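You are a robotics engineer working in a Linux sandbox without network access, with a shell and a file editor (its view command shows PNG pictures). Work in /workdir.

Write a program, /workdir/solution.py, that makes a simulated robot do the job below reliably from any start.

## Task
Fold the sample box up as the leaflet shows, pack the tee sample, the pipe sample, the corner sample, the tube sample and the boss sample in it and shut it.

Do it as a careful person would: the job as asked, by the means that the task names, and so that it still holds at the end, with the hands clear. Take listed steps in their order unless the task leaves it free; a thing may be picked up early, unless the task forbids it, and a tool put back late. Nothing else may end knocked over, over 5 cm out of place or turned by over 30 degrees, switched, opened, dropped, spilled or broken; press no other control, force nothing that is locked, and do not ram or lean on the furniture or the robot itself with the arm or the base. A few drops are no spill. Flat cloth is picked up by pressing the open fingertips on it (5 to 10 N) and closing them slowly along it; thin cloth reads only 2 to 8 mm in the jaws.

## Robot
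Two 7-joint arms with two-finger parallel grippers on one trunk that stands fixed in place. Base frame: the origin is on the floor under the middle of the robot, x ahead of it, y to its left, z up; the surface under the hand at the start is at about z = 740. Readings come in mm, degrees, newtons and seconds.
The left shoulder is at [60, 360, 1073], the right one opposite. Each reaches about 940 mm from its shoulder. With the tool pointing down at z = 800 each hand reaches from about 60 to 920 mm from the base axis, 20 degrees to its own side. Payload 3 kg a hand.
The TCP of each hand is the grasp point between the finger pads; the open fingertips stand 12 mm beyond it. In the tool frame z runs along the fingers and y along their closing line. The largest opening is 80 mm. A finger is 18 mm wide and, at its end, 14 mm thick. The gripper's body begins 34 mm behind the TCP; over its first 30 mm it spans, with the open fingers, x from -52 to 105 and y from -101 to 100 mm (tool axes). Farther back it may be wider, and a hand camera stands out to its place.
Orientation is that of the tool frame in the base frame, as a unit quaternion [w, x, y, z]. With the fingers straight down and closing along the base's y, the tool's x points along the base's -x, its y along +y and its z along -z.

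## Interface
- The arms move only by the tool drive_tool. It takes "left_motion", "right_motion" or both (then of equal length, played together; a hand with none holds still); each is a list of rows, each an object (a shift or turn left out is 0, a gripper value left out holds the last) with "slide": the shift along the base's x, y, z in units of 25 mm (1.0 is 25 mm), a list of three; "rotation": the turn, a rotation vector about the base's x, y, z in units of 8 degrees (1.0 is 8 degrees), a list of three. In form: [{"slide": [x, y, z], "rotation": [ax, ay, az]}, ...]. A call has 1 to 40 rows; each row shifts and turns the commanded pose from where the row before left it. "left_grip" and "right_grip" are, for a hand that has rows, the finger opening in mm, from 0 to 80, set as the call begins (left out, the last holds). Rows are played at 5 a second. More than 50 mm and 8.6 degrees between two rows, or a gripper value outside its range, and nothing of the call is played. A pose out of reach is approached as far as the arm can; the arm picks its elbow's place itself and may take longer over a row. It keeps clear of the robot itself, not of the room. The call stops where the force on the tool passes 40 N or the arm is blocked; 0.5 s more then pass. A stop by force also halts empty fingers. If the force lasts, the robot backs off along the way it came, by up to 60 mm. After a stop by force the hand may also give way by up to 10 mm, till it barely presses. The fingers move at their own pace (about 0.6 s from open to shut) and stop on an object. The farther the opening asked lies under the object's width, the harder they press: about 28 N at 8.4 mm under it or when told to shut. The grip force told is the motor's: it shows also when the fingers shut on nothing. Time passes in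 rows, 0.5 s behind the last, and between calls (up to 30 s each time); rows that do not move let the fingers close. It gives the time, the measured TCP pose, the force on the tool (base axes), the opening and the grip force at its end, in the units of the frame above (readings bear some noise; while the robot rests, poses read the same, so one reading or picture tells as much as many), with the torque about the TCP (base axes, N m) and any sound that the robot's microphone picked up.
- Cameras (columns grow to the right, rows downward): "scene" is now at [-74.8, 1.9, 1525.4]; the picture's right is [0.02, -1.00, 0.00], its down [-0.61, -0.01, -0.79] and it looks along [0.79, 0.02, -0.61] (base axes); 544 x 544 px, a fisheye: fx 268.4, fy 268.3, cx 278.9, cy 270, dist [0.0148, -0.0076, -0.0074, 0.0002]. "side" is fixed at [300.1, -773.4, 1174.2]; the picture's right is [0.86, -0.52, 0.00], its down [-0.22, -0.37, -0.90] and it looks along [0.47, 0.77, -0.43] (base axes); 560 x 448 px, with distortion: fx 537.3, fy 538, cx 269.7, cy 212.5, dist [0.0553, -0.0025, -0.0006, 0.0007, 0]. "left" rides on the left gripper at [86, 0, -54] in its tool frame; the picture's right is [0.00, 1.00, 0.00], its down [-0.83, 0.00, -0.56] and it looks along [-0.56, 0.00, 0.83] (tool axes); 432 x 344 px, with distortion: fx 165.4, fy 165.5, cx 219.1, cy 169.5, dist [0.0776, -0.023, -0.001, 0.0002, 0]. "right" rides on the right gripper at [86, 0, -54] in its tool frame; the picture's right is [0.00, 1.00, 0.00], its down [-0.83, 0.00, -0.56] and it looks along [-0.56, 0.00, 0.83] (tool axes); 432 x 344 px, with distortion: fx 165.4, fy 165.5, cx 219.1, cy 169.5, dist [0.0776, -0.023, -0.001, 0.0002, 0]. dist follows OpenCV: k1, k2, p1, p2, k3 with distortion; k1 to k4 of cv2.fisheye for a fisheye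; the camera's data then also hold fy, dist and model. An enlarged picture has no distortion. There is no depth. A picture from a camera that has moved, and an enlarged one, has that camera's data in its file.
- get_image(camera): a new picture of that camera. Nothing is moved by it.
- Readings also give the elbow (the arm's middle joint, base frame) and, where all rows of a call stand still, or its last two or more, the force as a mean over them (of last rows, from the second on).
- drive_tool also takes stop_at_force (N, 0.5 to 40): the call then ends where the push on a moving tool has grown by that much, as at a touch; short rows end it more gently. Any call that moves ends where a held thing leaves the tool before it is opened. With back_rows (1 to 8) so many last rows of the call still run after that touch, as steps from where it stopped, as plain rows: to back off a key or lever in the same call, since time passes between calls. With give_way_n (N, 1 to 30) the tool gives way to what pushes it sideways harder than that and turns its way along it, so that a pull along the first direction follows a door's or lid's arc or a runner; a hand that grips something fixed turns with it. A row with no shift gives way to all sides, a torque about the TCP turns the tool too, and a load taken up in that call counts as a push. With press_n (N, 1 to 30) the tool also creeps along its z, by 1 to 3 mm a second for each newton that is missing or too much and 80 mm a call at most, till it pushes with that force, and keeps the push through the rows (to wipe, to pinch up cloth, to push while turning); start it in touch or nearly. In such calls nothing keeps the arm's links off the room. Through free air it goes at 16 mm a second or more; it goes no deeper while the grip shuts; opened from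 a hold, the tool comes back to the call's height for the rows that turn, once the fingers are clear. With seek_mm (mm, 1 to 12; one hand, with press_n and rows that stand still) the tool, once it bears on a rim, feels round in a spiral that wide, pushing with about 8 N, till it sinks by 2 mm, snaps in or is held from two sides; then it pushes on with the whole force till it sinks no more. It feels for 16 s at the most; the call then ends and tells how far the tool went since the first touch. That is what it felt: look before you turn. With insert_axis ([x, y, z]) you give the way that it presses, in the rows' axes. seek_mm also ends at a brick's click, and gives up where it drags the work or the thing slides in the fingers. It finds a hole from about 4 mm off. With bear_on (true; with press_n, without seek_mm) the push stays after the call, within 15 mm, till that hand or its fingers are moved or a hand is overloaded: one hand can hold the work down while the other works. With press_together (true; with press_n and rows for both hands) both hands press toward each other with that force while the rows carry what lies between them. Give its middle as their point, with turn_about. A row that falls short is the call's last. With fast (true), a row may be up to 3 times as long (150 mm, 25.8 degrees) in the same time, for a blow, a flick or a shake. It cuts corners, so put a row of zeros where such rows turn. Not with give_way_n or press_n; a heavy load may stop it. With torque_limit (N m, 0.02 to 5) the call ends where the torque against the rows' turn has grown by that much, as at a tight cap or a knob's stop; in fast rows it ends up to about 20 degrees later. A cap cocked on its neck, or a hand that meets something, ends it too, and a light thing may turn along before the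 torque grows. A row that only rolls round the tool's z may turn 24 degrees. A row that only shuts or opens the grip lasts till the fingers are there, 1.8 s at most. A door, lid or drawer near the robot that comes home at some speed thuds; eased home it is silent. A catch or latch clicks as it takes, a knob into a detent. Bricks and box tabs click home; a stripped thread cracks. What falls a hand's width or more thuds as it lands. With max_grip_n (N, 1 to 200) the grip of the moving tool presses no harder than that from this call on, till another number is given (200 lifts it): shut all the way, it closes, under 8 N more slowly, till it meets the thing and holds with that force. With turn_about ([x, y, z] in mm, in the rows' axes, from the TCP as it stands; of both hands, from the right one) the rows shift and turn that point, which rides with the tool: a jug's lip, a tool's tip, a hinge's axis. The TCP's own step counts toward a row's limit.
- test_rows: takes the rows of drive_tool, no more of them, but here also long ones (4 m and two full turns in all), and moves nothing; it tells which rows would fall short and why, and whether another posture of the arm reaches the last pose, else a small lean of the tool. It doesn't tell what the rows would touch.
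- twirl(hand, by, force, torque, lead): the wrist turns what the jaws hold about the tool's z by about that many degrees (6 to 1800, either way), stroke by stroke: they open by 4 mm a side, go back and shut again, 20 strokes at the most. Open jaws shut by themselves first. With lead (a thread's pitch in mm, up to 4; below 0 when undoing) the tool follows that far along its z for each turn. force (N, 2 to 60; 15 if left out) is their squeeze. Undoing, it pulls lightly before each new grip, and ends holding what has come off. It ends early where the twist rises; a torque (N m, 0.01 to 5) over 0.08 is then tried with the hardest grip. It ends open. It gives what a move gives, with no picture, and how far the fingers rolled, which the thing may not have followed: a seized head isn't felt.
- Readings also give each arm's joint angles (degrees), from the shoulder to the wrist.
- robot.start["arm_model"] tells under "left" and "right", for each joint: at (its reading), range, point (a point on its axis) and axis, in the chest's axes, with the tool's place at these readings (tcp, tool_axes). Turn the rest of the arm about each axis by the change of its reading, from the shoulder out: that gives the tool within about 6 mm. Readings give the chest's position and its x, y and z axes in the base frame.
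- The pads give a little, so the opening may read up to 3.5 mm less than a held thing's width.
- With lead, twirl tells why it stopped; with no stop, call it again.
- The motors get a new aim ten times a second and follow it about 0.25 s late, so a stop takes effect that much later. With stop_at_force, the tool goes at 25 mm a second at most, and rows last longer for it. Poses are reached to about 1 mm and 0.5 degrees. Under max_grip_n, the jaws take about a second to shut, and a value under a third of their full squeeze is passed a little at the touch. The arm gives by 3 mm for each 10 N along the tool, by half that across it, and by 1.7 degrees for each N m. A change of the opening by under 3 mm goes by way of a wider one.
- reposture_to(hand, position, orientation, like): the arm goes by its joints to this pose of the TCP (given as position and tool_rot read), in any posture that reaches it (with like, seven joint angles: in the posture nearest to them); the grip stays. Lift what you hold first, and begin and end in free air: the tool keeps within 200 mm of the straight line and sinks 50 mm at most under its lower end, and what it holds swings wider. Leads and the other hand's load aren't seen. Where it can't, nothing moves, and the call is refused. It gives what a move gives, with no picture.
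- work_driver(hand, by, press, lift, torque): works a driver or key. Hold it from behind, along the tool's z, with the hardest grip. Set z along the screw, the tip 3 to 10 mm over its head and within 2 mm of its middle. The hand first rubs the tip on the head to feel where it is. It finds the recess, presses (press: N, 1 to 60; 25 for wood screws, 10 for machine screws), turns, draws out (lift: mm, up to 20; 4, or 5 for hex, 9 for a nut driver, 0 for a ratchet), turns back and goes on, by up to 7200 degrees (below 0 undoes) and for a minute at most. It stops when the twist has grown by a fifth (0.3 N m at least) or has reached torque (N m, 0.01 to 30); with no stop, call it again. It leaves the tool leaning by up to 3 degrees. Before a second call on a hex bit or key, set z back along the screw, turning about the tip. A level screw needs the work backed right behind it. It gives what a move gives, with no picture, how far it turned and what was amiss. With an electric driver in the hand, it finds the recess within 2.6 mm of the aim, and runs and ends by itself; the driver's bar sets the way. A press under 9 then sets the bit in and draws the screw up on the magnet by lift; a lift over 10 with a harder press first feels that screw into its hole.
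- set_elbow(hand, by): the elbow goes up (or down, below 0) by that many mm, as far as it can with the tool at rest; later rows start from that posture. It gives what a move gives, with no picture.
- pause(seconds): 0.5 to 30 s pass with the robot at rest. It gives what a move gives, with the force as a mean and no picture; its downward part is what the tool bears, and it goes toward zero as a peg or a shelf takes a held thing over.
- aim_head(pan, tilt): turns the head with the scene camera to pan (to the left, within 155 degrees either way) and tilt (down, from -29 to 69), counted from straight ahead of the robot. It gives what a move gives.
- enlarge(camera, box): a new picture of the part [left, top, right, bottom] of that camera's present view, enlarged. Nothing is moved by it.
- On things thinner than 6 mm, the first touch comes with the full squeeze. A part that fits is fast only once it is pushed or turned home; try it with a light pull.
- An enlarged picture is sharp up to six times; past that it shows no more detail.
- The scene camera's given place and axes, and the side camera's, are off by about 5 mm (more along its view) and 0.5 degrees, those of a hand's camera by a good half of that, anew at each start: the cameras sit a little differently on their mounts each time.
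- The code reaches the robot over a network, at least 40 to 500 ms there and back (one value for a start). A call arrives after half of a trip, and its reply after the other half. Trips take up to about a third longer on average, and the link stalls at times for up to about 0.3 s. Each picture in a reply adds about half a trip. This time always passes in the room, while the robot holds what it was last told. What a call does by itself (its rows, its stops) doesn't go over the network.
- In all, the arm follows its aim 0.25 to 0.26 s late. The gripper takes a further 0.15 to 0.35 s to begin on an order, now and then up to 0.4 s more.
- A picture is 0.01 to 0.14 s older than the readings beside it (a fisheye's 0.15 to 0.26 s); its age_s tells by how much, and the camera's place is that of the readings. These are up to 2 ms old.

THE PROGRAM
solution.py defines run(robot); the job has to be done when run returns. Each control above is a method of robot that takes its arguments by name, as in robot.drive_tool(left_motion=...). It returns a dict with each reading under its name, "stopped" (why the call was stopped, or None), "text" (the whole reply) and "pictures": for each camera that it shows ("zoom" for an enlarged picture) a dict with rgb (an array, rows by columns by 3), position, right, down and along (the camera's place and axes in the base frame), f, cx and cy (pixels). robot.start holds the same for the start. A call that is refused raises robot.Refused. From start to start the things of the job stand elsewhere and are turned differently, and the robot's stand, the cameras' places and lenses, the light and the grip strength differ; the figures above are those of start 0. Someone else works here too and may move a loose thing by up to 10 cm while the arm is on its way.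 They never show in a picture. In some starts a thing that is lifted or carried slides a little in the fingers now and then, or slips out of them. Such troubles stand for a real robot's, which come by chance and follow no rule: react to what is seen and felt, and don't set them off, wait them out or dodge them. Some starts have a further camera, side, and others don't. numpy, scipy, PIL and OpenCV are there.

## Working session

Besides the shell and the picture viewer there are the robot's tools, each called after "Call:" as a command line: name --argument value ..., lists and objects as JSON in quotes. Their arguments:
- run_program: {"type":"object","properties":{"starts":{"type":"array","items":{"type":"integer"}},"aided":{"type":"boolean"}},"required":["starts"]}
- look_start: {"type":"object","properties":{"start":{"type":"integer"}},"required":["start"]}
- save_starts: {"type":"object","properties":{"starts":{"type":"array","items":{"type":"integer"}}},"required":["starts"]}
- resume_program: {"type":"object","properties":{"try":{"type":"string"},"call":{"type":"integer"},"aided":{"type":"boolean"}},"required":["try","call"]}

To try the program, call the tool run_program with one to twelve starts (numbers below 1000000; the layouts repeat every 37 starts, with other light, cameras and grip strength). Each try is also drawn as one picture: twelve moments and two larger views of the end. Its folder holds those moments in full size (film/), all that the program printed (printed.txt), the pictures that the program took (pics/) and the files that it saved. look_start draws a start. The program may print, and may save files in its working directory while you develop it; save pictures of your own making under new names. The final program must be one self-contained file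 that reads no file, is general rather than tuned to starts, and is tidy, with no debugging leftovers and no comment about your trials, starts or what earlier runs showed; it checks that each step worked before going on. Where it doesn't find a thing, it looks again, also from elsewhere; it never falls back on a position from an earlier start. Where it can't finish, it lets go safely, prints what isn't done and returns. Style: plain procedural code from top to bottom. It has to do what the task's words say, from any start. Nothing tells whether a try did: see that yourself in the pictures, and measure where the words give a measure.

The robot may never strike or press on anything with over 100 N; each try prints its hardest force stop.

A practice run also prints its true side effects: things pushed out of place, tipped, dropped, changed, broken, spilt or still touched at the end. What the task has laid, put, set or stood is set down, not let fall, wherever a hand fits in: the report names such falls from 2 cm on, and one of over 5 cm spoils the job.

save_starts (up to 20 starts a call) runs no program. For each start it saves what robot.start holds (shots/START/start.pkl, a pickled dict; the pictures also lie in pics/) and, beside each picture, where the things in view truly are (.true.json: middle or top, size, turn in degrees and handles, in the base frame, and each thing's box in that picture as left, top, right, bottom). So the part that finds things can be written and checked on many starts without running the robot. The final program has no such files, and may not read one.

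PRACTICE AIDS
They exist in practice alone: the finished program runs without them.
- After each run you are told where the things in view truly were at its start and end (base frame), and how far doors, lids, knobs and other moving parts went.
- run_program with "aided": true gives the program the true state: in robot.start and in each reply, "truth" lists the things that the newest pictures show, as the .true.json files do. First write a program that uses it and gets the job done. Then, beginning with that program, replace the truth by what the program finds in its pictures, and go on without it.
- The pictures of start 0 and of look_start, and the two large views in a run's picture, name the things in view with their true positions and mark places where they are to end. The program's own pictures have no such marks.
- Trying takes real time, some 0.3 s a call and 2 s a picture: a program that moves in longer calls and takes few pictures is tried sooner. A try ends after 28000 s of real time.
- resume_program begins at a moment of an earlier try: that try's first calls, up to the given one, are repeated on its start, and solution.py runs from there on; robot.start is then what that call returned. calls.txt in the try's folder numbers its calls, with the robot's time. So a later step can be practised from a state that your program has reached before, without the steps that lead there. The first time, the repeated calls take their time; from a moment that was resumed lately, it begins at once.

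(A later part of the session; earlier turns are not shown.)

```bash
cd /workdir; cat src/10_model* src/20_vision*
```

```text
"""Fold the sample box up, pack the five samples in it and shut it.

Box frame: origin on the bench under the middle of the box's base, y toward the front wall, z up.
The box is worked with its y along the robot's y, so that its -x side is the near one.
A hand pose is [x, y, z of the fingertips, heading of the tool's x, lean toward x, lean toward y].
"""
from types import SimpleNamespace

import cv2
import numpy as np
from scipy.ndimage import binary_fill_holes, gaussian_filter1d, map_coordinates
from scipy.spatial.transform import Rotation

BENCH = 740.0
CARD = 3.0
SHOULDER = {'left': np.array([60.0, 360.0]), 'right': np.array([60.0, -360.0])}
REACH = 765.0  # from the left shoulder, with the fingers straight down
FOLD_Y, PACK_Y = -110.0, 20.0  # where the box stands while it is folded, and while it is packed and shut
SIDE_UP, WING_UP = 80, 85  # degrees at which these must come to rest
# kind: (opening for it, least and most that the jaws then read, the fingers' place in the box, the room they need)
SAMPLES = {
    'tube': (52, 25, 34, (-32, -30), (32, 24)),
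    'pipe': (62, 36, 45, (30, -30), (38, 22)),
    'boss': (40, 13, 21, (-5, 30), (21, 21)),
    'tee': (30, 2, 8, (-52, 30), (20, 23)),
    'corner': (30, 2, 8, (50, 30), (17, 23)),
}
S = SimpleNamespace()  # what is known of the robot and the scene


class Trouble(Exception):
    """A step did not go as planned."""


def sin(a):
    return np.sin(np.radians(a))


def cos(a):
    return np.cos(np.radians(a))


def turn(v, a):
    return np.array([cos(a) * v[0] - sin(a) * v[1], sin(a) * v[0] + cos(a) * v[1]])


def wrap(a, middle=0.0, period=360.0):
    return middle + (a - middle + period / 2) % period - period / 2


# ---------------------------------------------------------------- the blank

def both_halves(half):
    return half + [(-x, y) for x, y in half[::-1]]


# name: (the panel it hangs on, a point of its crease, the way it points when flat, its outline)
PANELS = {
    'base': (None, (0, 0), (0, 1), both_halves([(91.5, 81.5), (91.5, -81.5)])),
    'front': ('base', (0, 81.5), (0, 1), both_halves([(93, 81.5), (93, 132.6)])),
    'rim': ('front', (0, 132.6), (0, 1), both_halves([(89, 132.6), (89, 139.3)])),
    'inner': ('rim', (0, 139.3), (0, 1), both_halves([(89, 139.3), (86, 188.5), (67, 188.5), (66, 191.5),
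                                                      (35, 191.5), (34, 188.5)])),
    'back': ('base', (0, -81.5), (0, -1), both_halves([(91.5, -81.5), (91.5, -132.6)])),
    'lid': ('back', (0, -132.6), (0, -1), both_halves([(86.8, -132.6), (86.8, -285.6)])),
    'flap': ('lid', (0, -285.6), (0, -1), both_halves([(82, -285.6), (70, -328.5)])),
}
for sign, name in ((-1, 'near'), (1, 'far')):
    for part, parent, crease, way, outline in (
            ('side', 'base', (91.5, 0), (1, 0), [(91.5, -78.2), (143, -78.2), (143, 78.2), (91.5, 78.2)]),
            ('front ear', name + ' side', (0, 78.2), (0, 1),
             [(94.5, 78.2), (141, 78.2), (141, 117), (131, 138.5), (94.5, 138.5)]),
            ('back ear', name + ' side', (0, -78.2), (0, -1),
             [(94.5, -78.2), (141, -78.2), (141, -117), (131, -137), (94.5, -137)]),
            ('wing', 'lid', (86.8, 0), (1, 0), [(86.8, -139), (95, -140.5), (104, -146), (113, -156), (130, -186),
                                                (130, -263), (86.8, -278)])):
        PANELS[f'{name} {part}'] = (parent, (sign * crease[0], crease[1]), (sign * way[0], way[1]),
                                    [(sign * x, y) for x, y in outline])


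def edge_points(outline):
    corners = np.array(outline, float)
    runs = [np.linspace(a, b, int(np.linalg.norm(b - a) / 4) + 1, endpoint=False)
            for a, b in zip(corners, np.roll(corners, -1, axis=0))]
    ring = np.concatenate(runs)
    return np.array([np.column_stack([ring, np.full(len(ring), z)]) for z in (0, CARD)])


RINGS = {name: edge_points(panel[3]) for name, panel in PANELS.items()}


def shape(pose, folds):
    """For each panel, points round both of its faces, in the base frame."""
    frames = {None: (Rotation.from_euler('z', pose[2], degrees=True).as_matrix(), np.array([*pose[:2], BENCH]))}
    for name, (parent, crease, way, _) in PANELS.items():
        axes, origin = frames[parent]
        pivot = np.array([*crease, CARD / 2])
        fold = Rotation.from_rotvec(np.array([way[1], -way[0], 0]) * folds.get(name, 0), degrees=True).as_matrix()
        frames[name] = axes @ fold, origin + axes @ (pivot - fold @ pivot)
    return [RINGS[name] @ frames[name][0].T + frames[name][1] for name in PANELS]


# ---------------------------------------------------------------- seeing the box

def project(pic, points):
    """Where base-frame points lie in a picture."""
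    d = np.asarray(points, float) - pic['position']
    x, y, z = d @ pic['right'], d @ pic['down'], d @ pic['along']
    k = pic.get('dist', np.zeros(5))
    if pic.get('model') == 'fisheye':
        r = np.maximum(np.hypot(x, y), 1e-9)
        t = np.arctan2(r, z)
        gain = t * np.polyval([*k[3::-1], 1], t * t) / r
        u, v = x * gain, y * gain
    else:
        x, y = x / np.maximum(z, 5), y / np.maximum(z, 5)
        r2 = np.minimum(x * x + y * y, 3)
        gain = np.polyval([k[4], k[1], k[0], 1], r2)
        u = x * gain + 2 * k[2] * x * y + k[3] * (r2 + 2 * x * x)
        v = y * gain + 2 * k[3] * x * y + k[2] * (r2 + 2 * y * y)
    return np.stack([pic['f'] * u + pic['cx'], pic.get('fy', pic['f']) * v + pic['cy']], axis=-1)


def remounted(pic, error):
    """The picture with its camera shifted (mm) and turned (degrees) in the camera's own axes."""
    axes = np.column_stack([pic['right'], pic['down'], pic['along']])
    turned = axes @ Rotation.from_rotvec(error[3:], degrees=True).as_matrix()
    return dict(pic, position=pic['position'] + axes @ error[:3],
                right=turned[:, 0], down=turned[:, 1], along=turned[:, 2])


def sample_at(image, uv):
    return map_coordinates(image, [uv[..., 1], uv[..., 0]], order=1, cval=0)


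def with_colours(pic):
    """Adds 'warm' (red less blue), and 'card', 'bench' and 'other' as 0 or 1, to a picture."""
    r, g, b = cv2.GaussianBlur(pic['rgb'].astype(np.float32), (0, 0), 0.7).transpose(2, 0, 1)
    total = r + g + b + 10
    warmth, green, blue = (r - b) / total, (g - r) / total, (b - g) / total
    bench, limit = (green > 0.05) & (blue < 0.12), 0.09
    if bench.any():  # the bench tells the camera's colour cast
        limit = np.median(warmth[bench]) + 0.22
        bench = (green > np.median(green[bench]) - 0.042) & (blue < np.median(blue[bench]) + 0.055)
    card, bench = (warmth > limit).astype(np.float32), bench.astype(np.float32)
    return dict(pic, warm=r - b, card=card, bench=bench, other=(1 - card) * (1 - bench))


def fill(size, rings):
    """The outline of plates, each given as the picture points round its two faces."""
    mask = np.zeros(size, np.uint8)
    for ring in rings:
        cv2.fillConvexPoly(mask, cv2.convexHull(np.round(ring.reshape(-1, 2) * 8).astype(np.int32)), 1, shift=3)
    return mask.astype(np.float32)


def silhouette(pic, pose, folds):
    return fill(pic['card'].shape, [project(pic, ring) for ring in shape(pose, folds)])


def find_edges(pic, pose, folds, span):
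    """For the model's points on its silhouette: their numbers, normals and where the card ends near them."""
    rings = [project(pic, ring) for ring in shape(pose, folds)]
    mask = fill(pic['card'].shape, rings)
    uv = np.concatenate([ring.reshape(-1, 2) for ring in rings])
    along = np.concatenate([(np.roll(ring, -1, 1) - np.roll(ring, 1, 1)).reshape(-1, 2) for ring in rings])
    normal = along[:, ::-1] * [1, -1] / np.maximum(np.linalg.norm(along, axis=1), 1e-6)[:, None]
    normal *= np.sign(sample_at(mask, uv - 3 * normal) - sample_at(mask, uv + 3 * normal))[:, None]
    in_view = np.all((uv > 6) & (uv < np.array(mask.shape[::-1]) - 7), axis=1)
    outer = (sample_at(mask, uv + 1.6 * normal) < 0.3) & (sample_at(mask, uv + 4 * normal) < 0.1)
    which = np.flatnonzero(in_view & outer & (sample_at(mask, uv - 2.5 * normal) > 0.9))
    uv, normal = uv[which], normal[which]
    steps = np.arange(-span - 2, span + 2.1, 0.25)
    line = uv[:, None] + steps[:, None] * normal[:, None]
    drop = -gaussian_filter1d(sample_at(pic['warm'], line), 2, order=1, axis=1)[:, 8:-8]
    card = sample_at(pic['card'], line)
    drop *= (card[:, :-16] > 0.5) & (card[:, 16:] < 0.5)
    best = steps[8:-8][drop.argmax(axis=1)]
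    seen = drop.max(axis=1) > 1.5
    return which[seen], normal[seen], (uv + best[:, None] * normal)[seen], len(which)


def fit(pics, pose, folds, loose=(), calibrate=False):
    """Fits the box's pose, the loose folds and, if asked, the camera's mount to the card's edges.

    Gives the pose, the folds, the mount's error and the share of the silhouette that agrees.
    """
    def unpack(p):
        return p[:3], {**folds, **dict(zip(loose, p[9:]))}, p[3:9]

    def offsets(p, edges):
        pose, folds, error = unpack(p)
        points = np.concatenate([ring.reshape(-1, 3) for ring in shape(pose, folds)])
        return np.concatenate([((project(remounted(pic, error), points[which]) - at) * normal).sum(axis=1)
                               for pic, (which, normal, at, _) in zip(pics, edges)])

    start = np.array([*pose, *np.zeros(6), *[folds.get(name, 0) for name in loose]], float)
    doubt = np.array([30, 30, 10, *[3 * calibrate + 1e-4] * 3, *[0.3 * calibrate + 1e-4] * 3, *[3] * len(loose)])
    p = start.copy()
    for span in (14, 10, 7, 4, 3, 2, 2):
        pose, now, error = unpack(p)
        edges = [find_edges(remounted(pic, error), pose, now, span) for pic in pics]
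        miss = offsets(p, edges)
        slope = np.column_stack([(offsets(p + step, edges) - miss) / 0.01 for step in np.eye(len(p)) * 0.01])
        change = np.zeros(len(p))
        for _ in range(5):
            weight = 0.5 / (1 + ((miss + slope @ change) / (span / 3)) ** 2) ** 2
            change = -np.linalg.solve(slope.T * weight @ slope + np.diag(doubt ** -2),
                                      slope.T @ (weight * miss) + (p - start) / doubt ** 2)
        p += change
    return *unpack(p), np.sum(np.abs(offsets(p, edges)) < 1.2) / max(1, sum(edge[3] for edge in edges))


def mismatch(pics, pose, folds, doubt=0.5):
    """The share of the silhouette by which model and pictures differ; what may hide the card counts by doubt."""
    around = in_base(pose, [(x, y, 0) for x in np.linspace(-180, 180, 9) for y in np.linspace(-350, 220, 9)])
    wrong, area = 0, 1
    for pic in pics:
        mask = silhouette(pic, pose, folds)
        near = fill(mask.shape, [project(pic, around)])
        wrong += (mask * (pic['bench'] + doubt * pic['other']) + (1 - mask) * near * pic['card']).sum()
        area += mask.sum()
    return wrong / area


def in_base(pose, points):
    x, y, z = np.array(points, float).T
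    return np.column_stack([turn((x, y), pose[2]).T + pose[:2], z + BENCH])


def from_above(pic, image, xs, ys, height=0.0):
    """An image as seen on a level grid; rows run along x."""
    x, y = np.meshgrid(xs, ys, indexing='ij')
    uv = project(pic, np.stack([x, y, np.full_like(x, BENCH + height)], axis=-1)).astype(np.float32)
    return cv2.remap(image, uv[..., 0], uv[..., 1], cv2.INTER_LINEAR)


def search_box(pic, folds, guess, yaws):
    """The pose at which the box's silhouette best covers card in a picture of the whole bench."""
    xs, ys = np.arange(0, 1300, 4.0), np.arange(-900, 700, 4.0)
    evidence = from_above(pic, pic['card'] - pic['bench'], xs, ys)
    best = (-np.inf, None)
    for yaw in yaws:
        rings = []
        for ring in shape([*guess, yaw], folds):
            ray = ring - pic['position']
            shadow = pic['position'] + ray * (BENCH - pic['position'][2]) / ray[..., 2:]
            rings.append((shadow[..., 1::-1] - guess[::-1]) / 4 + 90)
        mask = fill((181, 181), rings)
        score = cv2.matchTemplate(evidence, 2 * mask - cv2.dilate(mask, np.ones((11, 11))), cv2.TM_CCORR)
        i, j = np.unravel_index(score.argmax(), score.shape)
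        if score[i, j] / mask.sum() > best[0]:
            best = score[i, j] / mask.sum(), np.array([xs[i + 90], ys[j + 90], wrap(yaw)])
    if best[0] < 0.5:
        raise Trouble('the box is not to be seen')
    return best[1]


def bench_edge(pic, xs, ys):
    """The x at which the bench begins, between the given y."""
    bench, card = (from_above(pic, pic[key], xs, ys) > 0.5 for key in ('bench', 'card'))
    begins = (np.cumsum(2 * bench - 1, axis=0) + 1e-3 * np.arange(len(xs))[:, None]).argmin(axis=0)
    plain = (begins > 2) & (begins < len(xs) - 8)
    plain &= ~np.array([card[max(0, k - 6):k + 3, j].any() for j, k in enumerate(begins)])
    return xs[begins[plain]] + (xs[1] - xs[0]) / 2
```

```bash
cd /workdir; cat src/30_samples* src/40_motion* src/50_look*
```

```text
# ---------------------------------------------------------------- seeing the samples

def disc(pixels):
    return cv2.getStructuringElement(cv2.MORPH_ELLIPSE, (pixels, pixels))


def find_samples(pic, xs, ys, pose, folds):
    """The middles of sample-sized things outside the box, the plainest first, on a grid of 2 mm."""
    known = from_above(pic, np.maximum(pic['bench'], silhouette(pic, pose, folds)), xs, ys, 15)
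    large = cv2.morphologyEx((known < 0.5).astype(np.uint8), cv2.MORPH_OPEN, disc(41))
    tray = [(x, y, z) for x in (-95, 95) for y in (-83, 83) for z in (0, 55 * (folds.get('front', 0) > 60))]
    outside = 1 - fill(pic['card'].shape, [project(pic, in_base(pose, tray))])
    small = from_above(pic, pic['other'] * outside, xs, ys, 15) * (1 - cv2.dilate(large, disc(5)))
    score, found = cv2.GaussianBlur(small, (0, 0), 7) * (cv2.blur(known, (61, 61)) > 0.55), []
    while score.max() > 0.5:
        i, j = np.unravel_index(score.argmax(), score.shape)
        found.append(np.array([xs[i], ys[j]]))
        cv2.circle(score, (int(j), int(i)), 24, 0, -1)
    return found


def describe_sample(pic, point):
    """The kind, middle, heading of the long side and breadth of the sample seen straight down near a point.

    The corner's heading is such that its upright leg is on the left.
    """
    steps = np.arange(-60, 60, 0.5)
    r, g, b = from_above(pic, cv2.GaussianBlur(pic['rgb'].astype(np.float32), (0, 0), 1.2),
                         point[0] + steps, point[1] + steps, 5).transpose(2, 0, 1)
    total = r + g + b + 10
    green, card = (g - r) / total, from_above(pic, pic['card'], point[0] + steps, point[1] + steps, 5)
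    card = cv2.dilate(cv2.morphologyEx(card, cv2.MORPH_OPEN, disc(35)), disc(9))
    mask = (green < 0.5 * np.median(green[green > 0.04] if (green > 0.04).any() else 0.1)) & (card < 0.5)
    mask = cv2.morphologyEx(mask.astype(np.uint8), cv2.MORPH_OPEN, disc(5))
    hulls = [cv2.convexHull(c) for c in cv2.findContours(mask, cv2.RETR_EXTERNAL, cv2.CHAIN_APPROX_NONE)[0]]
    hulls = [hull for hull in hulls if 600 < cv2.contourArea(hull) / 4 < 3400]
    if not hulls:
        raise Trouble('no sample lies there')
    hull = min(hulls, key=lambda hull: np.linalg.norm(hull.mean(axis=0) - 120))
    centre, sides, angle = cv2.minAreaRect(hull[..., ::-1].copy())
    heading, breadth = angle + 90 * (sides[1] > sides[0]), min(sides) / 2
    inside = cv2.fillConvexPoly(np.zeros_like(mask), hull, 1) > 0
    r, g, b = (colour / np.median(colour[inside & (mask > 0)]) for colour in (r, g, b))
    stickers = {'tee': np.minimum(r, g) - b, 'corner': b - np.maximum(r, g), 'tube': g - np.maximum(r, b)}
    stickers = {kind: np.argwhere(inside & (excess > 0.15 * np.maximum(g, 1))) for kind, excess in stickers.items()}
    kind = max(stickers, key=lambda kind: len(stickers[kind]))
    if max(sides) < 1.15 * min(sides):
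        kind = 'pipe' if cv2.contourArea(hull) < 0.87 * sides[0] * sides[1] else 'boss'
    elif len(stickers[kind]) < 80:
        kind = 'unknown'
    elif kind == 'corner' and (stickers[kind].mean(axis=0) - centre) @ turn((0, 1), heading) > 0:
        heading += 180
    return kind, point + np.array(centre) / 2 - 60, heading, breadth

# ---------------------------------------------------------------- moving the hands

def tool_frame(pose):
    lean = Rotation.from_rotvec([-pose[5], pose[4], 0], degrees=True)
    axes = (lean * Rotation.from_euler('z', pose[3], degrees=True)).as_matrix() @ np.diag([1.0, -1, -1])
    return np.array(pose[:3]) - 12 * axes[:, 2], axes


def measured(hand):
    w, x, y, z = S.reply[hand + '_tool_rot']
    axes = Rotation.from_quat([x, y, z, w]).as_matrix()
    slant = np.hypot(*axes[:2, 2])
    lean = -axes[:2, 2] * np.degrees(np.arctan2(slant, -axes[2, 2])) / max(slant, 1e-9)
    ahead = Rotation.from_rotvec([lean[1], -lean[0], 0], degrees=True).apply(axes[:, 0])
    heading = wrap(np.degrees(np.arctan2(ahead[1], ahead[0])), S.aim[hand][3])
    return np.array([*(S.reply[hand + '_position'] + 12 * axes[:, 2]), heading, *lean])


def force(hand):
    return np.array(S.reply[hand + '_force'], float)


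def width(hand):
    return S.reply[hand + '_gripper_width']


def rows_through(poses):
    frames = [tool_frame(pose) for pose in poses]
    return [{'slide': ((b[0] - a[0]) / 25).tolist(),
             'rotation': (Rotation.from_matrix(b[1] @ a[1].T).as_rotvec(degrees=True) / 8).tolist()}
            for a, b in zip(frames, frames[1:])]


def move(paths, mm=40.0, deg=8.0, grips=None, hold=0, may_stop=False, **options):
    """Moves hands through their lists of poses, together, at mm and deg a row, and rests for hold rows."""
    for hand in paths:
        if np.linalg.norm(force(hand)) < 2.5 and np.linalg.norm((measured(hand) - S.aim[hand])[:3]) > 2:
            S.aim[hand] = measured(hand)
    tracks = {hand: [S.aim[hand]] for hand in paths}
    legs = max(len(path) for path in paths.values())
    for leg in range(legs):
        ways = {hand: path[min(leg, len(path) - 1)] - tracks[hand][-1] for hand, path in paths.items()}
        length = max(np.linalg.norm(way[:3]) + 0.21 * np.hypot(*way[4:]) for way in ways.values())
        count = int(np.ceil(max(0.5, length / mm, *[np.linalg.norm(way[3:]) / deg for way in ways.values()]) - 1e-6))
        shares = [k / count for k in range(1, count)]
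        if leg == legs - 1 and length / count > 10:
            shares += [1 - rest / count for rest in (0.45, 0.18, 0.05)]
        for hand, way in ways.items():
            tracks[hand] += [tracks[hand][-1] + way * share for share in shares + [1]]
    rows = {hand: rows_through(track + track[-1:] * hold) for hand, track in tracks.items()}
    for first in range(0, max(map(len, rows.values())), 40):
        S.reply = S.robot.drive_tool(**{hand + '_motion': rows[hand][first:first + 40] for hand in paths},
                                     **{hand + '_grip': float(grip) for hand, grip in (grips or {}).items()},
                                     **options)
        S.clicks += S.reply['text'].partition('heard:')[2].count('click')
        if S.reply['stopped']:
            break
    for hand in S.aim:
        off = np.linalg.norm((measured(hand) - S.aim[hand])[:3])
        if hand in paths:
            S.aim[hand] = measured(hand) if S.reply['stopped'] or 'press_n' in options else tracks[hand][-1]
        elif S.reply['stopped'] and np.linalg.norm(force(hand)) < 10 and off > 5:
            S.aim[hand] = measured(hand)
    if S.reply['stopped'] and not may_stop:
        raise Trouble(S.reply['stopped'])
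    for hand in paths:
        off = np.linalg.norm((measured(hand) - S.aim[hand])[:3])
        if 'out of reach' in S.reply['text'] and off > 8 + np.linalg.norm(force(hand)):
            S.aim[hand] = measured(hand)
            raise Trouble(f'the {hand} hand fell short')


def go(hand, *path, grip=None, **options):
    move({hand: path}, grips=None if grip is None else {hand: grip}, **options)


def at(x, y, z, heading, lean_x=0.0, lean_y=0.0):
    """A hand pose given in the box's frame."""
    yaw = S.frame[2]
    return np.array([*(S.frame[:2] + turn((x, y), yaw)), BENCH + z, heading + yaw, *turn((lean_x, lean_y), yaw)])


def above(pose, z):
    return np.array([*pose[:2], BENCH + z, *pose[3:]])


def rise(hand, z=100.0, **options):
    go(hand, above(S.aim[hand], max(z, S.aim[hand][2] - BENCH)), **options)


def way_to(hand, pose, z):
    """A path to a pose at a height that clears the box and the samples, bowed round the arm's own shoulder."""
    start, end = (above(place, max(z, place[2] - BENCH)) for place in (S.aim[hand], pose))
    middle = (start + end) / 2
    first, half, last = (np.linalg.norm(place[:2] - SHOULDER[hand]) for place in (start, middle, end))
    wanted = min(480, (first + last) / 2)
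    middle[:2] += (middle[:2] - SHOULDER[hand]) * (wanted / half - 1)
    needed = (start[2] > S.aim[hand][2] + 5, half < wanted - 25, end[2] > pose[2] + 5, True)
    return [place for place, need in zip((start, middle, end, pose), needed) if need]


def travel(hand, pose, z=100.0, **options):
    go(hand, *way_to(hand, pose, z), **options)


def untwist(hand):
    """Brings the elbow back over the line from shoulder to hand, where it has wandered off."""
    joints = S.reply[hand + '_joint angles']
    if abs(joints[2]) > 35:
        sign = 1 if hand == 'right' else -1
        way = np.degrees(np.arctan2(*(S.aim[hand][:2] - SHOULDER[hand])[::-1]))
        like = [sign * way, joints[1], 0, joints[3], 0, joints[5], sign * (way + 180 - S.aim[hand][3])]
        S.reply = S.robot.reposture_to(hand=hand, position=list(S.reply[hand + '_position']),
                                       orientation=list(S.reply[hand + '_tool_rot']), like=list(map(float, like)))


def park(hand, y=None):
    """Takes a hand out of the way, to its own side of the box."""
    sign = 1 if hand == 'left' else -1
    y = S.box[1] + 330 * sign if y is None else y
    pose = np.array([590, np.clip(y, -560, 560), BENCH + 150, 180 - 90 * sign, 0, 0])
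    if np.abs(pose - S.aim[hand]).max() > 25:
        travel(hand, pose, 78)
    untwist(hand)


def pinch(hand, pose, least, most):
    """Shuts the jaws at a pose and checks that they hold something of the right thickness."""
    go(hand, pose, grip=0, hold=4)
    if width(hand) > most:
        go(hand, pose, hold=3)
    if not least < width(hand) < most:
        raise Trouble(f'the {hand} jaws read {width(hand)} mm')


def release(hand, opening):
    go(hand, S.aim[hand], grip=opening, hold=3)


def hover(hand, x, y, heading, lean_x, lean_y):
    """Brings the shut fingertips to just over the flat card."""
    along, across = turn((lean_x, lean_y), -heading)
    pose = at(x, y, 6.3 + 7 * abs(sin(along)) + 12 * abs(sin(across)), heading, lean_x, lean_y)
    travel(hand, above(pose, 90), grip=0)
    go(hand, pose, hold=1)


def bear(hand, newtons):
    """Presses the card down from hover(); the push stays till the hand moves."""
    go(hand, S.aim[hand] - [0, 0, 5, 0, 0, 0], mm=1, hold=2, may_stop=True)
    for _ in range(6):
        missing = newtons - force(hand)[2]
        if missing < 3:
            return
        go(hand, S.aim[hand] - [0, 0, missing / 2.9, 0, 0, 0], mm=1.5, hold=2, may_stop=True)
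    raise Trouble(f'the {hand} hand finds nothing to hold down')


def let_go():
    """Sets down what is carried, opens what pinches and lifts both hands clear."""
    if S.carried is not None and width('left') > 2:
        try:
            travel('left', above(S.carried, 30), 76, mm=20)
            go('left', S.carried, mm=3, stop_at_force=6, may_stop=True)
        except (Trouble, S.robot.Refused):
            pass
    S.carried = None
    for hand in sorted(S.aim, key=lambda hand: (1.2 < width(hand) < 6, -S.aim[hand][2])):  # the tray's holder last
        try:
            if 1.2 < width(hand) < 60:
                go(hand, measured(hand), grip=width(hand) + 20, hold=3, may_stop=True, max_grip_n=200)
            rise(hand, 80, mm=15, may_stop=True)
        except (Trouble, S.robot.Refused):
            pass


# ---------------------------------------------------------------- looking

def picture(camera):
    return with_colours(remounted(S.robot.get_image(camera=camera)['pictures'][camera], S.mount[camera]))


def close_up(camera, whole, points):
    """An enlarged picture of the part of a camera's view that holds these points."""
    uv = np.clip(project(whole, points), 0, whole['rgb'].shape[1::-1])
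    reply = S.robot.enlarge(camera=camera, box=[int(v) for v in (*uv.min(axis=0), *uv.max(axis=0))])
    return with_colours(remounted(reply['pictures']['zoom'], S.mount[camera]))


def overview():
    """The bench as the head sees it, with the hands out of the way."""
    side = np.array([390, 550, BENCH + 260, 90, 0, 0.0])
    move({'left': way_to('left', side, 78), 'right': way_to('right', side * [1, -1, 1, 3, 1, 1], 78)})
    for hand in S.aim:
        untwist(hand)
    return picture('scene')


def look_from(point, heading=270.0, height=165.0):
    travel('right', np.array([*point, BENCH + height, heading, 0, 0]), hold=1)
    return picture('right')


def survey():
    """Finds the blank and the bench's edge, and where the right hand's camera sits on its mount."""
    scene = overview()
    pose = search_box(scene, S.folds, S.box[:2], np.arange(0, 360, 4))
    seen_from_head = pose = fit([scene], pose, S.folds)[0]
    edges = bench_edge(scene, np.arange(200, 700, 4.0), np.arange(-450, 250, 10.0))
    if len(edges) < 10:
        raise Trouble('the edge of the bench is not to be seen')
    S.edge = np.median(edges)
    middle = pose[:2] + turn((0, -65), pose[2])
    pics = [look_from(middle + turn((aside, 0), heading), heading, height)
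            for heading, aside, height in ((270, 90, 165), (270, -70, 165), (190, 20, 130), (125, 40, 165))]
    pose, _, error, share = fit(pics, pose, S.folds, calibrate=True)
    if share < 0.5:
        raise Trouble('the blank is not seen well')
    S.mount['right'] = S.mount['right'] + error
    head_error = np.array([*(seen_from_head - pose)[:2], 0])
    S.mount['scene'][:3] -= [head_error @ scene[axis] for axis in ('right', 'down', 'along')]
    S.box = S.frame = pose
    pic = look_from((S.edge + 70, pose[1] - 30))
    edges = bench_edge(pic, S.edge + np.arange(-40, 40, 1.0), pose[1] + np.arange(-170, 330, 4.0))
    S.edge = np.median(edges) if len(edges) > 10 else S.edge - head_error[0] + 12
    S.surveyed = True


def locate(*loose):
    """Measures the box's pose and the loose folds from two places with the right hand's camera."""
    for attempt in range(3):
        behind = turn((0, -101), wrap(S.box[2], 0, 180)) + [0, 86]  # puts the camera over the box's middle line
        points = [S.box[:2] + turn((0, y), S.box[2]) + behind for y in (-210, 0)]
        points = sorted(np.clip(points, [400, -520], [760, 300]), key=lambda point: point[1])
        if S.aim['left'][1] < points[1][1] + 275:
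            if S.aim['right'][1] > S.aim['left'][1] - 260:
                park('right', min(S.box[1], S.aim['left'][1]) - 330)
            park('left', points[1][1] + 345)
        pics = [look_from(point, height=165 + 25 * attempt) for point in points]
        pose, folds = S.box, dict(S.folds)
        for _ in range(2):
            for name in loose:
                angles = (0, 20, 40, 90) if name.endswith('ear') else range(0, 111, 10)
                folds[name] = min(angles, key=lambda angle: mismatch(pics, pose, {**folds, name: angle}))
            upright = [name for name in folds if folds[name] and name.endswith(('side', 'wing', 'flap'))]
            pose, folds, _, S.share = fit(pics, pose, folds, upright)
        if S.share > 0.5 and mismatch(pics, pose, folds, 0) < 0.04:
            S.box, S.frame, S.folds = pose, pose, folds
            return pics[1]
        S.box = search_box(overview(), S.folds, S.box[:2], S.box[2] + np.arange(-120, 121, 4))
    raise Trouble('the box does not look as it should')
```

```bash
cd /workdir; cat src/60_fold*
```

```text
# ---------------------------------------------------------------- folding

def pushing(angle, length, depth, lean, half=9.0, lead=1.5):
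    """Where fingertips stand (outward and up from a crease) to hold a panel at an angle.

    They lean outward, reach depth past the panel's edge and are 2 * half thick; lead is their give.
    """
    along, behind = np.array([cos(angle), sin(angle)]), np.array([sin(angle), -cos(angle)])
    shaft, face = np.array([sin(lean), cos(lean)]), np.array([-cos(lean), sin(lean)])
    if angle + lean < 90:
        return length * along + 1.5 * behind - depth * shaft - (half - lead) * face
    corner = (length - depth + np.interp(angle + lean, [165, 195], [0, 14])) * along + (1.5 - lead) * behind
    return corner - half * face + behind * max(0, 2 * half * (behind @ face))


def fold_over(hand, crease, way, length, heading, last, aside=0.0, holder=None, dwell=25):
    """Folds a panel that points the given way to its last angle, far enough for the card's spring.

    With a holder still to press, the panel hangs over the bench's edge; else it is lifted a little already.
    """
    out, across = turn((1, 0), way), turn((0, 1), way)
    first, depth = (0, 22) if holder else (20, 7)

    def pose(u, z, lean):
        return at(*(crease + u * out), 1.5 + z, heading, *(lean * out + aside * across))

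    def holding(angle, lead=1.5, back=0.0):
        lean = np.interp(angle, [70, 140], [18, 32])
        reach = np.interp(angle, [0, 30] if holder else [30, 60], [depth, 11])
        u, z = pushing(angle, length, reach, lean, lead=lead)
        return pose(u + back, z, lean)

    go(hand, above(holding(first, 0, 10), 45), holding(first, 0, 10), grip=0, hold=1)
    if holder:
        bear(holder, 26)
    go(hand, holding(first, 0), *[holding(angle) for angle in range(first + 4, 91, 5)], mm=8)
    go(hand, *[holding(angle) for angle in [*range(95, last, 5), last]], mm=14, hold=dwell)
    go(hand, *[holding(angle, 0) for angle in range(last, 89, -10)], holding(80, 0, 10), pose(40, 80, 12), mm=15)


def lift_edge(name, crease, way, length, heading, aside, last):
    """Lifts a panel off the bench with the back of the right fingers, while the left hand holds the card."""
    out, across = turn((1, 0), way), turn((0, 1), way)
    low = 7 * abs(sin(aside))

    def pose(u, z):
        return at(*(crease + (u + 12.5) * out), z + low, heading, *(aside * across))

    if S.folds[name] > 25:
        bear('left', 26)
        return
    go('right', pose(length + 7, 100), pose(length + 4, 3.5), grip=0, hold=1)
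    for _ in range(3):
        go('right', pose(length + 4, 3.5), hold=8, press_n=4, may_stop=True)
        if not S.reply['stopped']:
            break
    z = measured('right')[2] - BENCH - low
    S.aim['right'] = pose(length + 4, z)
    bear('left', 29)
    go('right', pose(length - 4, z), mm=1, hold=1, press_n=4)
    S.aim['right'] = pose(length - 4, -2)
    bite = 4 + np.clip((10 - turn(force('right'), -S.frame[2]) @ out) / 2.2, 0, 4)
    arc = [pose(length * cos(a) + 1.5 * sin(a) - np.interp(a, [16, 44], [bite, 3]), length * sin(a) - 1)
           for a in (6, 13, 20, 26, 32, 38, 44, 50, 55) if a <= last]
    go('right', pose(length - bite, -2), pose(length - bite, -2), *arc, mm=10)
    go('right', pose(length + 6, 45), pose(length + 8, 70), hold=1)
    S.aim['right'] = measured('right')


def drag_to_edge():
    """Draws the flat blank toward the robot till its near side hangs over the bench's edge."""
    for _ in range(6):
        yaw = wrap(S.box[2], 0, 180)
        dx = S.edge + 111 * cos(yaw) - 14 * abs(sin(yaw)) - S.box[0]
        if dx > -7:
            return
        dy = np.clip(-200 - S.box[1], 0, -dx)
        hover('right', 0, -10, 180 - S.box[2], 0, 0)
        go('right', S.aim['right'], hold=5, press_n=12, may_stop=True)
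        start = S.aim['right']
        go('right', start + [1.08 * dx, 1.08 * dy, 0, 0, 0, 0], mm=4, press_n=12, may_stop=True)
        S.box = S.box + [*(S.aim['right'] - start)[:2] * 0.9, 0]
        rise('right', 60)
        locate()
    raise Trouble('the blank does not slide')


def carry_box(hand, grasp, goal, lift):
    start, path = S.box, []
    for share in np.linspace(0, 1, 12)[1:]:
        S.frame = start + (goal - start) * share
        path.append(at(*grasp) + [0, 0, lift * (share < 1), 0, 0, 0])
    try:
        go(hand, *path, mm=15, deg=4, hold=2)
    finally:
        yaw = measured(hand)[3] - grasp[3]
        S.box = S.frame = np.array([*(measured(hand)[:2] - turn(grasp[:2], yaw)), wrap(yaw)])
    release(hand, 30)
    rise(hand)


def settle(y):
    """Puts the box square to the bench's edge, at this y, holding it by a standing wall."""
    for _ in range(5):
        swing = wrap(-S.box[2], 60)
        goal = np.array([S.edge + 100, y, S.box[2] + swing])
        if np.all(np.abs(goal - S.box) < [7, 15, 3]):
            return
        if abs(swing) > 115:
            goal = np.array([np.clip(500, S.edge + 110, S.edge + 145), y, S.box[2] + swing / 2])
        if S.folds.get('inner', 0) > 80 and np.hypot(*(at(0, 78, 0, 0)[:2] - SHOULDER['left'])) < 750:
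            park('right')
            grasp = (0, 78.5, 22, 180)
            travel('left', at(*grasp), grip=30)
            pinch('left', at(*grasp), 6, 13)
            carry_box('left', grasp, goal, 1)
        else:
            sign = -1 if S.folds.get('near side', 0) > 60 else 1
            midway = (S.box[2] + goal[2]) / 2
            grasp = (sign * 93.5, -55, 32, wrap(90 + midway, 245, 180) - midway)
            travel('right', at(*grasp), grip=50, mm=30)
            pinch('right', at(*grasp), 1.2, 5)
            carry_box('right', grasp, goal, 8 if abs(swing) > 60 else 1)
        locate()
    raise Trouble('the box does not come to its place')


def hook_side():
    """Folds up the side that hangs over the bench's edge."""
    S.frame = np.array([*S.box[:2], wrap(S.box[2], 0, 180)])
    hover('right', 38, -25, min(360, 380 - S.frame[2]), 9, -12)
    travel('left', at(-160, 120, 120, 180, -12, 8))
    fold_over('left', np.array([-91.5, 5]), 180, 51.5, 180, 150, -8, holder='right')


def first_side():
    drag_to_edge()
    hook_side()


def second_side():
    settle(FOLD_Y)
    if S.folds['near side'] < SIDE_UP:
        hook_side()
        return
    travel('right', at(170, -60, 120, 270))
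    hover('left', -38, 30, 180, -9, 12)
    lift_edge('far side', np.array([91.5, 10]), 0, 51.5, 270, -14, 55)
    fold_over('right', np.array([91.5, -5]), 0, 51.5, 180, 148, -8)


def twist_ear(hand, name):
    """Pinches an ear and turns it in, past square, so that it springs back to square."""
    side, end = (1 if 'far' in name else -1), (1 if 'front' in name else -1)

    def pose(angle):
        way = 90 * end + side * end * angle
        return at(*(np.array([92 * side, 78.2 * end]) + turn((49, 0), way)), 34,
                  way if end > 0 else way + 270 + 90 * side)

    first = int(S.folds.get(name, 0))
    travel(hand, pose(first), grip=50, mm=30)
    pinch(hand, pose(first), 1.2, 5)
    go(hand, *[pose(angle) for angle in [*range(first + 5, 155, 5), 155]], hold=25)
    if width(hand) < 1.2:
        raise Trouble('the ear slipped')
    go(hand, *[pose(angle) for angle in [*range(145, 92, -10), 92]])
    release(hand, 30)
    S.folds[name] = 90
    rise(hand)


def ears(end):
    settle(FOLD_Y)
    worker, holder = ('right', 'left') if end == 'back' else ('left', 'right')
    if end == 'back':
        hover(holder, 0, 170, 90, 0, 8)
    else:
        hover(holder, 0, -180, 270, 0, -15)
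    bear(holder, 20)
    for name in (f'far {end} ear', f'near {end} ear'):
        if S.folds.get(name, 0) < 60:
            twist_ear(worker, name)
    rise(holder, 120)


def tipping(tilt, down=0.0):
    """Where the right hand holds the far side with the tray tipped back about its back crease."""
    y, z = turn((30, 33), tilt)
    return at(92, y - 81.5, z - down, 270, 0, -24 - tilt)


def raise_front():
    """The right hand tips the tray, so that a left finger gets under the front wall's end and raises it."""
    def raising(angle, tilt=0.0, lead=1.5, x=50.0):
        y, z = turn((163, 1.5), tilt)
        u, up = pushing(angle, 110, 14, 20, 12.5, lead)
        return at(x, y - 81.5 + u, z + up, 180, 0, 20)

    go('right', tipping(10), mm=4, deg=2, hold=1)
    travel('left', raising(10, 10, -18), grip=0, hold=1)
    go('left', *[raising(angle, 10, 3) for angle in (10, 13, 16, 20, 25, 30)], mm=5)
    tilts = (8, 6, 4, 2, 0, 0)
    move({'left': [raising(45 - 1.5 * tilt, tilt, 3) for tilt in tilts],
          'right': [tipping(tilt) for tilt in tilts[:-1]] + [tipping(0, 4)]}, mm=8)
    go('left', *[raising(a, x=np.interp(a, [50, 80], [50, 0])) for a in range(50, 91, 5)], mm=10, hold=15)
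    S.folds['front'] = 50
    go('left', *[raising(angle, 0, 0, 0) for angle in range(80, 44, -10)], raising(45, 0, -15, 0), mm=15, hold=1)


def folding_down(angle, half):
    """Where the open left hand has the inner wall folded down by an angle; half is half its opening."""
    r = np.interp(angle, [0, 25, 60], [20, 23, 43])
    return at(-8, 75 - r * cos(angle) - 1.5 * sin(angle) + half, 53.5 - r * sin(angle), 180)


def roll_over(half=26.0):
    """One finger of the open left hand takes the inner wall over; the other comes to stand outside the front."""
    def standing(angle, lead=1.5):
        u, z = pushing(angle, 107, 12, 8, 12.5 + half, lead)
        return at(-8, 81.5 + u, 1.5 + z, 180, 0, 8)

    def levelling(angle):
        lean, rim = np.interp(angle, [130, 180], [8, 0]), (angle + 90) / 2
        u, z = pushing(angle, 49.2, np.interp(angle, [100, 140], [12, 23]), lean, 6.25)
        return at(-8, 81.5 + 6.7 * cos(rim) + u + (half + 6.25) * cos(lean),
                  52.6 + 6.7 * sin(rim) + z - (half + 6.25) * sin(lean), 180, 0, lean)

    go('left', standing(45, -15) + [0, 10, 0, 0, 0, 0], mm=15)
    go('left', standing(45, -15), grip=2 * half, hold=3)
    go('left', *[standing(angle) for angle in range(45, 91, 5)], mm=12)
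    go('left', *[levelling(angle) for angle in range(95, 176, 5)], mm=10)
    S.folds.update(rim=38, inner=70)
    go('left', *[folding_down(angle, half) for angle in range(5, 61, 5)], mm=5, hold=1)


def roll_again(half=16.5):
    """Takes a rolled wall that has sprung open between the fingers again."""
    y, z = turn((-half, 0), -40) + [81, 34]
    travel('left', at(-8, y + 46, z, 180, 0, 40), grip=2 * half, mm=20)
    go('left', at(-8, y, z, 180, 0, 40), *[folding_down(angle, half) for angle in (45, 52, 60)], mm=5, deg=4, hold=1)


def seat_tabs():
    """Squeezes the rolled wall flat and presses it down with the palm till the tabs click into their slots."""
    S.clicks = 0
    for _ in range(6):
        go('left', at(-8, 78, 19, 180), at(-8, 78, 24, 180), grip=0, mm=1.5, hold=2, may_stop=True, max_grip_n=200)
        for z in (3, -4):
            if width('left') < 12 and S.clicks < 2:
                go('left', at(-8, 78, z, 180), mm=2, hold=3, may_stop=True, max_grip_n=10)
        squeezed = width('left')
        go('left', at(-8, 78, 16, 180), grip=squeezed + 14, mm=4, hold=3, max_grip_n=200)
        if squeezed < 12 and S.clicks:
            S.folds.update(front=90, rim=79, inner=100)
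            return
    raise Trouble('the tabs did not click in')


def front_wall():
    """Raises the front wall and rolls its inner part over the ears, with the right hand holding the tray."""
    settle(FOLD_Y)
    travel('right', tipping(0) + [3, 0, 0, 0, 0, 0], grip=50, mm=30)
    pinch('right', tipping(0), 1.2, 5)
    if 'inner' in S.folds:
        go('right', tipping(0, 4), mm=2)
        roll_again()
    else:
        raise_front()
        roll_over()
    seat_tabs()
    rise('left')
    release('right', 30)
    go('right', at(92, -70, 100, 270, 0, -24))


def crease_flap():
    """Creases the lid's flap only lightly: its spring is what keeps the lid shut."""
    settle(PACK_Y)
    travel('right', at(0, -345, 110, 180))
    hover('left', 0, -172, 90, 0, 5)
    lift_edge('flap', np.array([0, -285.6]), 270, 42.9, 180, 0, 44)
    fold_over('right', np.array([0, -285.6]), 270, 42.9, 270, 100, dwell=10)


def crease_far_wing():
    settle(PACK_Y)
    travel('right', at(170, -260, 120, 270))
    hover('left', -38, -205, 180, -12, 0)
    lift_edge('far wing', np.array([86.8, -210]), 0, 43.2, 270, -14, 55)
    fold_over('right', np.array([86.8, -215]), 0, 43.2, 180, 166)


def crease_near_wing():
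    settle(PACK_Y)
    hover('right', 30, -205, 360, 12, 0)
    travel('left', at(-160, -100, 120, 180, -12, 0))
    fold_over('left', np.array([-86.8, -205]), 180, 43.2, 180, 162, holder='right')


def shut_lid():
    """Raises the back wall, lowers the lid with its wings inside and tucks the flap in."""
    def lifting(angle):
        y, z = turn((150, 22), angle)
        return at(86.8, -81.5 - y, 1.5 + z, 270, 0, angle - 10)

    def raising(angle, lead=2.0):
        lean = np.interp(angle, [20, 90], [25, 30])
        u, z = pushing(angle, 205.5, depth, lean, 12.5, lead)
        return at(0, -81.5 - u, 1.5 + z, 180, 0, -lean)

    def lowering(angle, r, opening=80.0):
        corner = turn((r, 1.5), 90 - angle) + [-81.5, 52.6]
        return at(0, *(corner - turn((opening / 2 + 12.5 * (angle < 60), 0), 30)), 180, 0, -30)

    def tucking(angle, flap, r, back=0.0):
        corner = turn((153, 0), 90 - angle) + turn((r, 1.5 + back), 90 - angle - flap) + [-81.5, 52.6]
        return at(0, *(corner + turn((9, 0), -30)), 90, 0, 30)

    flat = S.folds.get('back', 0) < 30
    depth, first = (16, 10) if flat else (34, 30)
    if flat:
        settle(PACK_Y)
        travel('right', above(lifting(0), 100), grip=44)
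        travel('left', at(0, 78.5, 22, 180), grip=30)
        pinch('left', at(0, 78.5, 22, 180), 6, 13)
        go('right', lifting(0), mm=20)
        pinch('right', lifting(0), 1.2, 5)
        S.folds['back'] = 10
        go('right', *[lifting(angle) for angle in range(5, 46, 5)], mm=15, hold=10)
        go('right', *[lifting(angle) for angle in range(40, 19, -5)], mm=15)
        release('right', 44)
        rise('right', 170)
    travel('right', raising(first, -8) + [*turn((0, -50), S.frame[2]), 0, 0, 0, 0], 160 if flat else 250, grip=0, hold=1)
    S.folds.update(back=50, lid=30)
    go('right', raising(first, -8), *[raising(angle) for angle in range(first, 91, 5)], mm=15)
    release('left', 30)
    travel('left', at(0, 260, 130, 90, 0, 30), 80)
    go('right', *[lowering(angle, 154 - depth, 0) for angle in range(5, 41, 5)], mm=20)

    # The right hand opens: one finger presses the lid, the other backs the back wall.
    go('right', lowering(40, 154 - depth), grip=80, mm=20)
    go('right', *[lowering(*place) for place in ((45, 120), (50, 100), (55, 85), (59, 80), (62, 68), (68, 68))],
       mm=10, hold=1)
    go('left', tucking(68, 45, 30, 25), grip=0)
    go('left', *[tucking(68, flap, 30) for flap in (45, 60, 70, 80, 90, 100, 108)], mm=4, hold=1)
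    stages = ((70, 108, 30), (73, 108, 27), (77, 107, 22), (80, 107, 14))
    move({'left': [tucking(*stage) for stage in stages], 'right': [lowering(stage[0], 68) for stage in stages]},
         mm=3, hold=1)
    go('left', tucking(*stages[-1], 20), at(0, 260, 130, 90, 0, 30), mm=20)
    go('right', *[lowering(angle, 68) for angle in (85, 90.5)], mm=2, hold=10)
    go('right', S.aim['right'] + [0, -4, 12, 0, 0, 0], mm=3)
    rise('right', 200)
```

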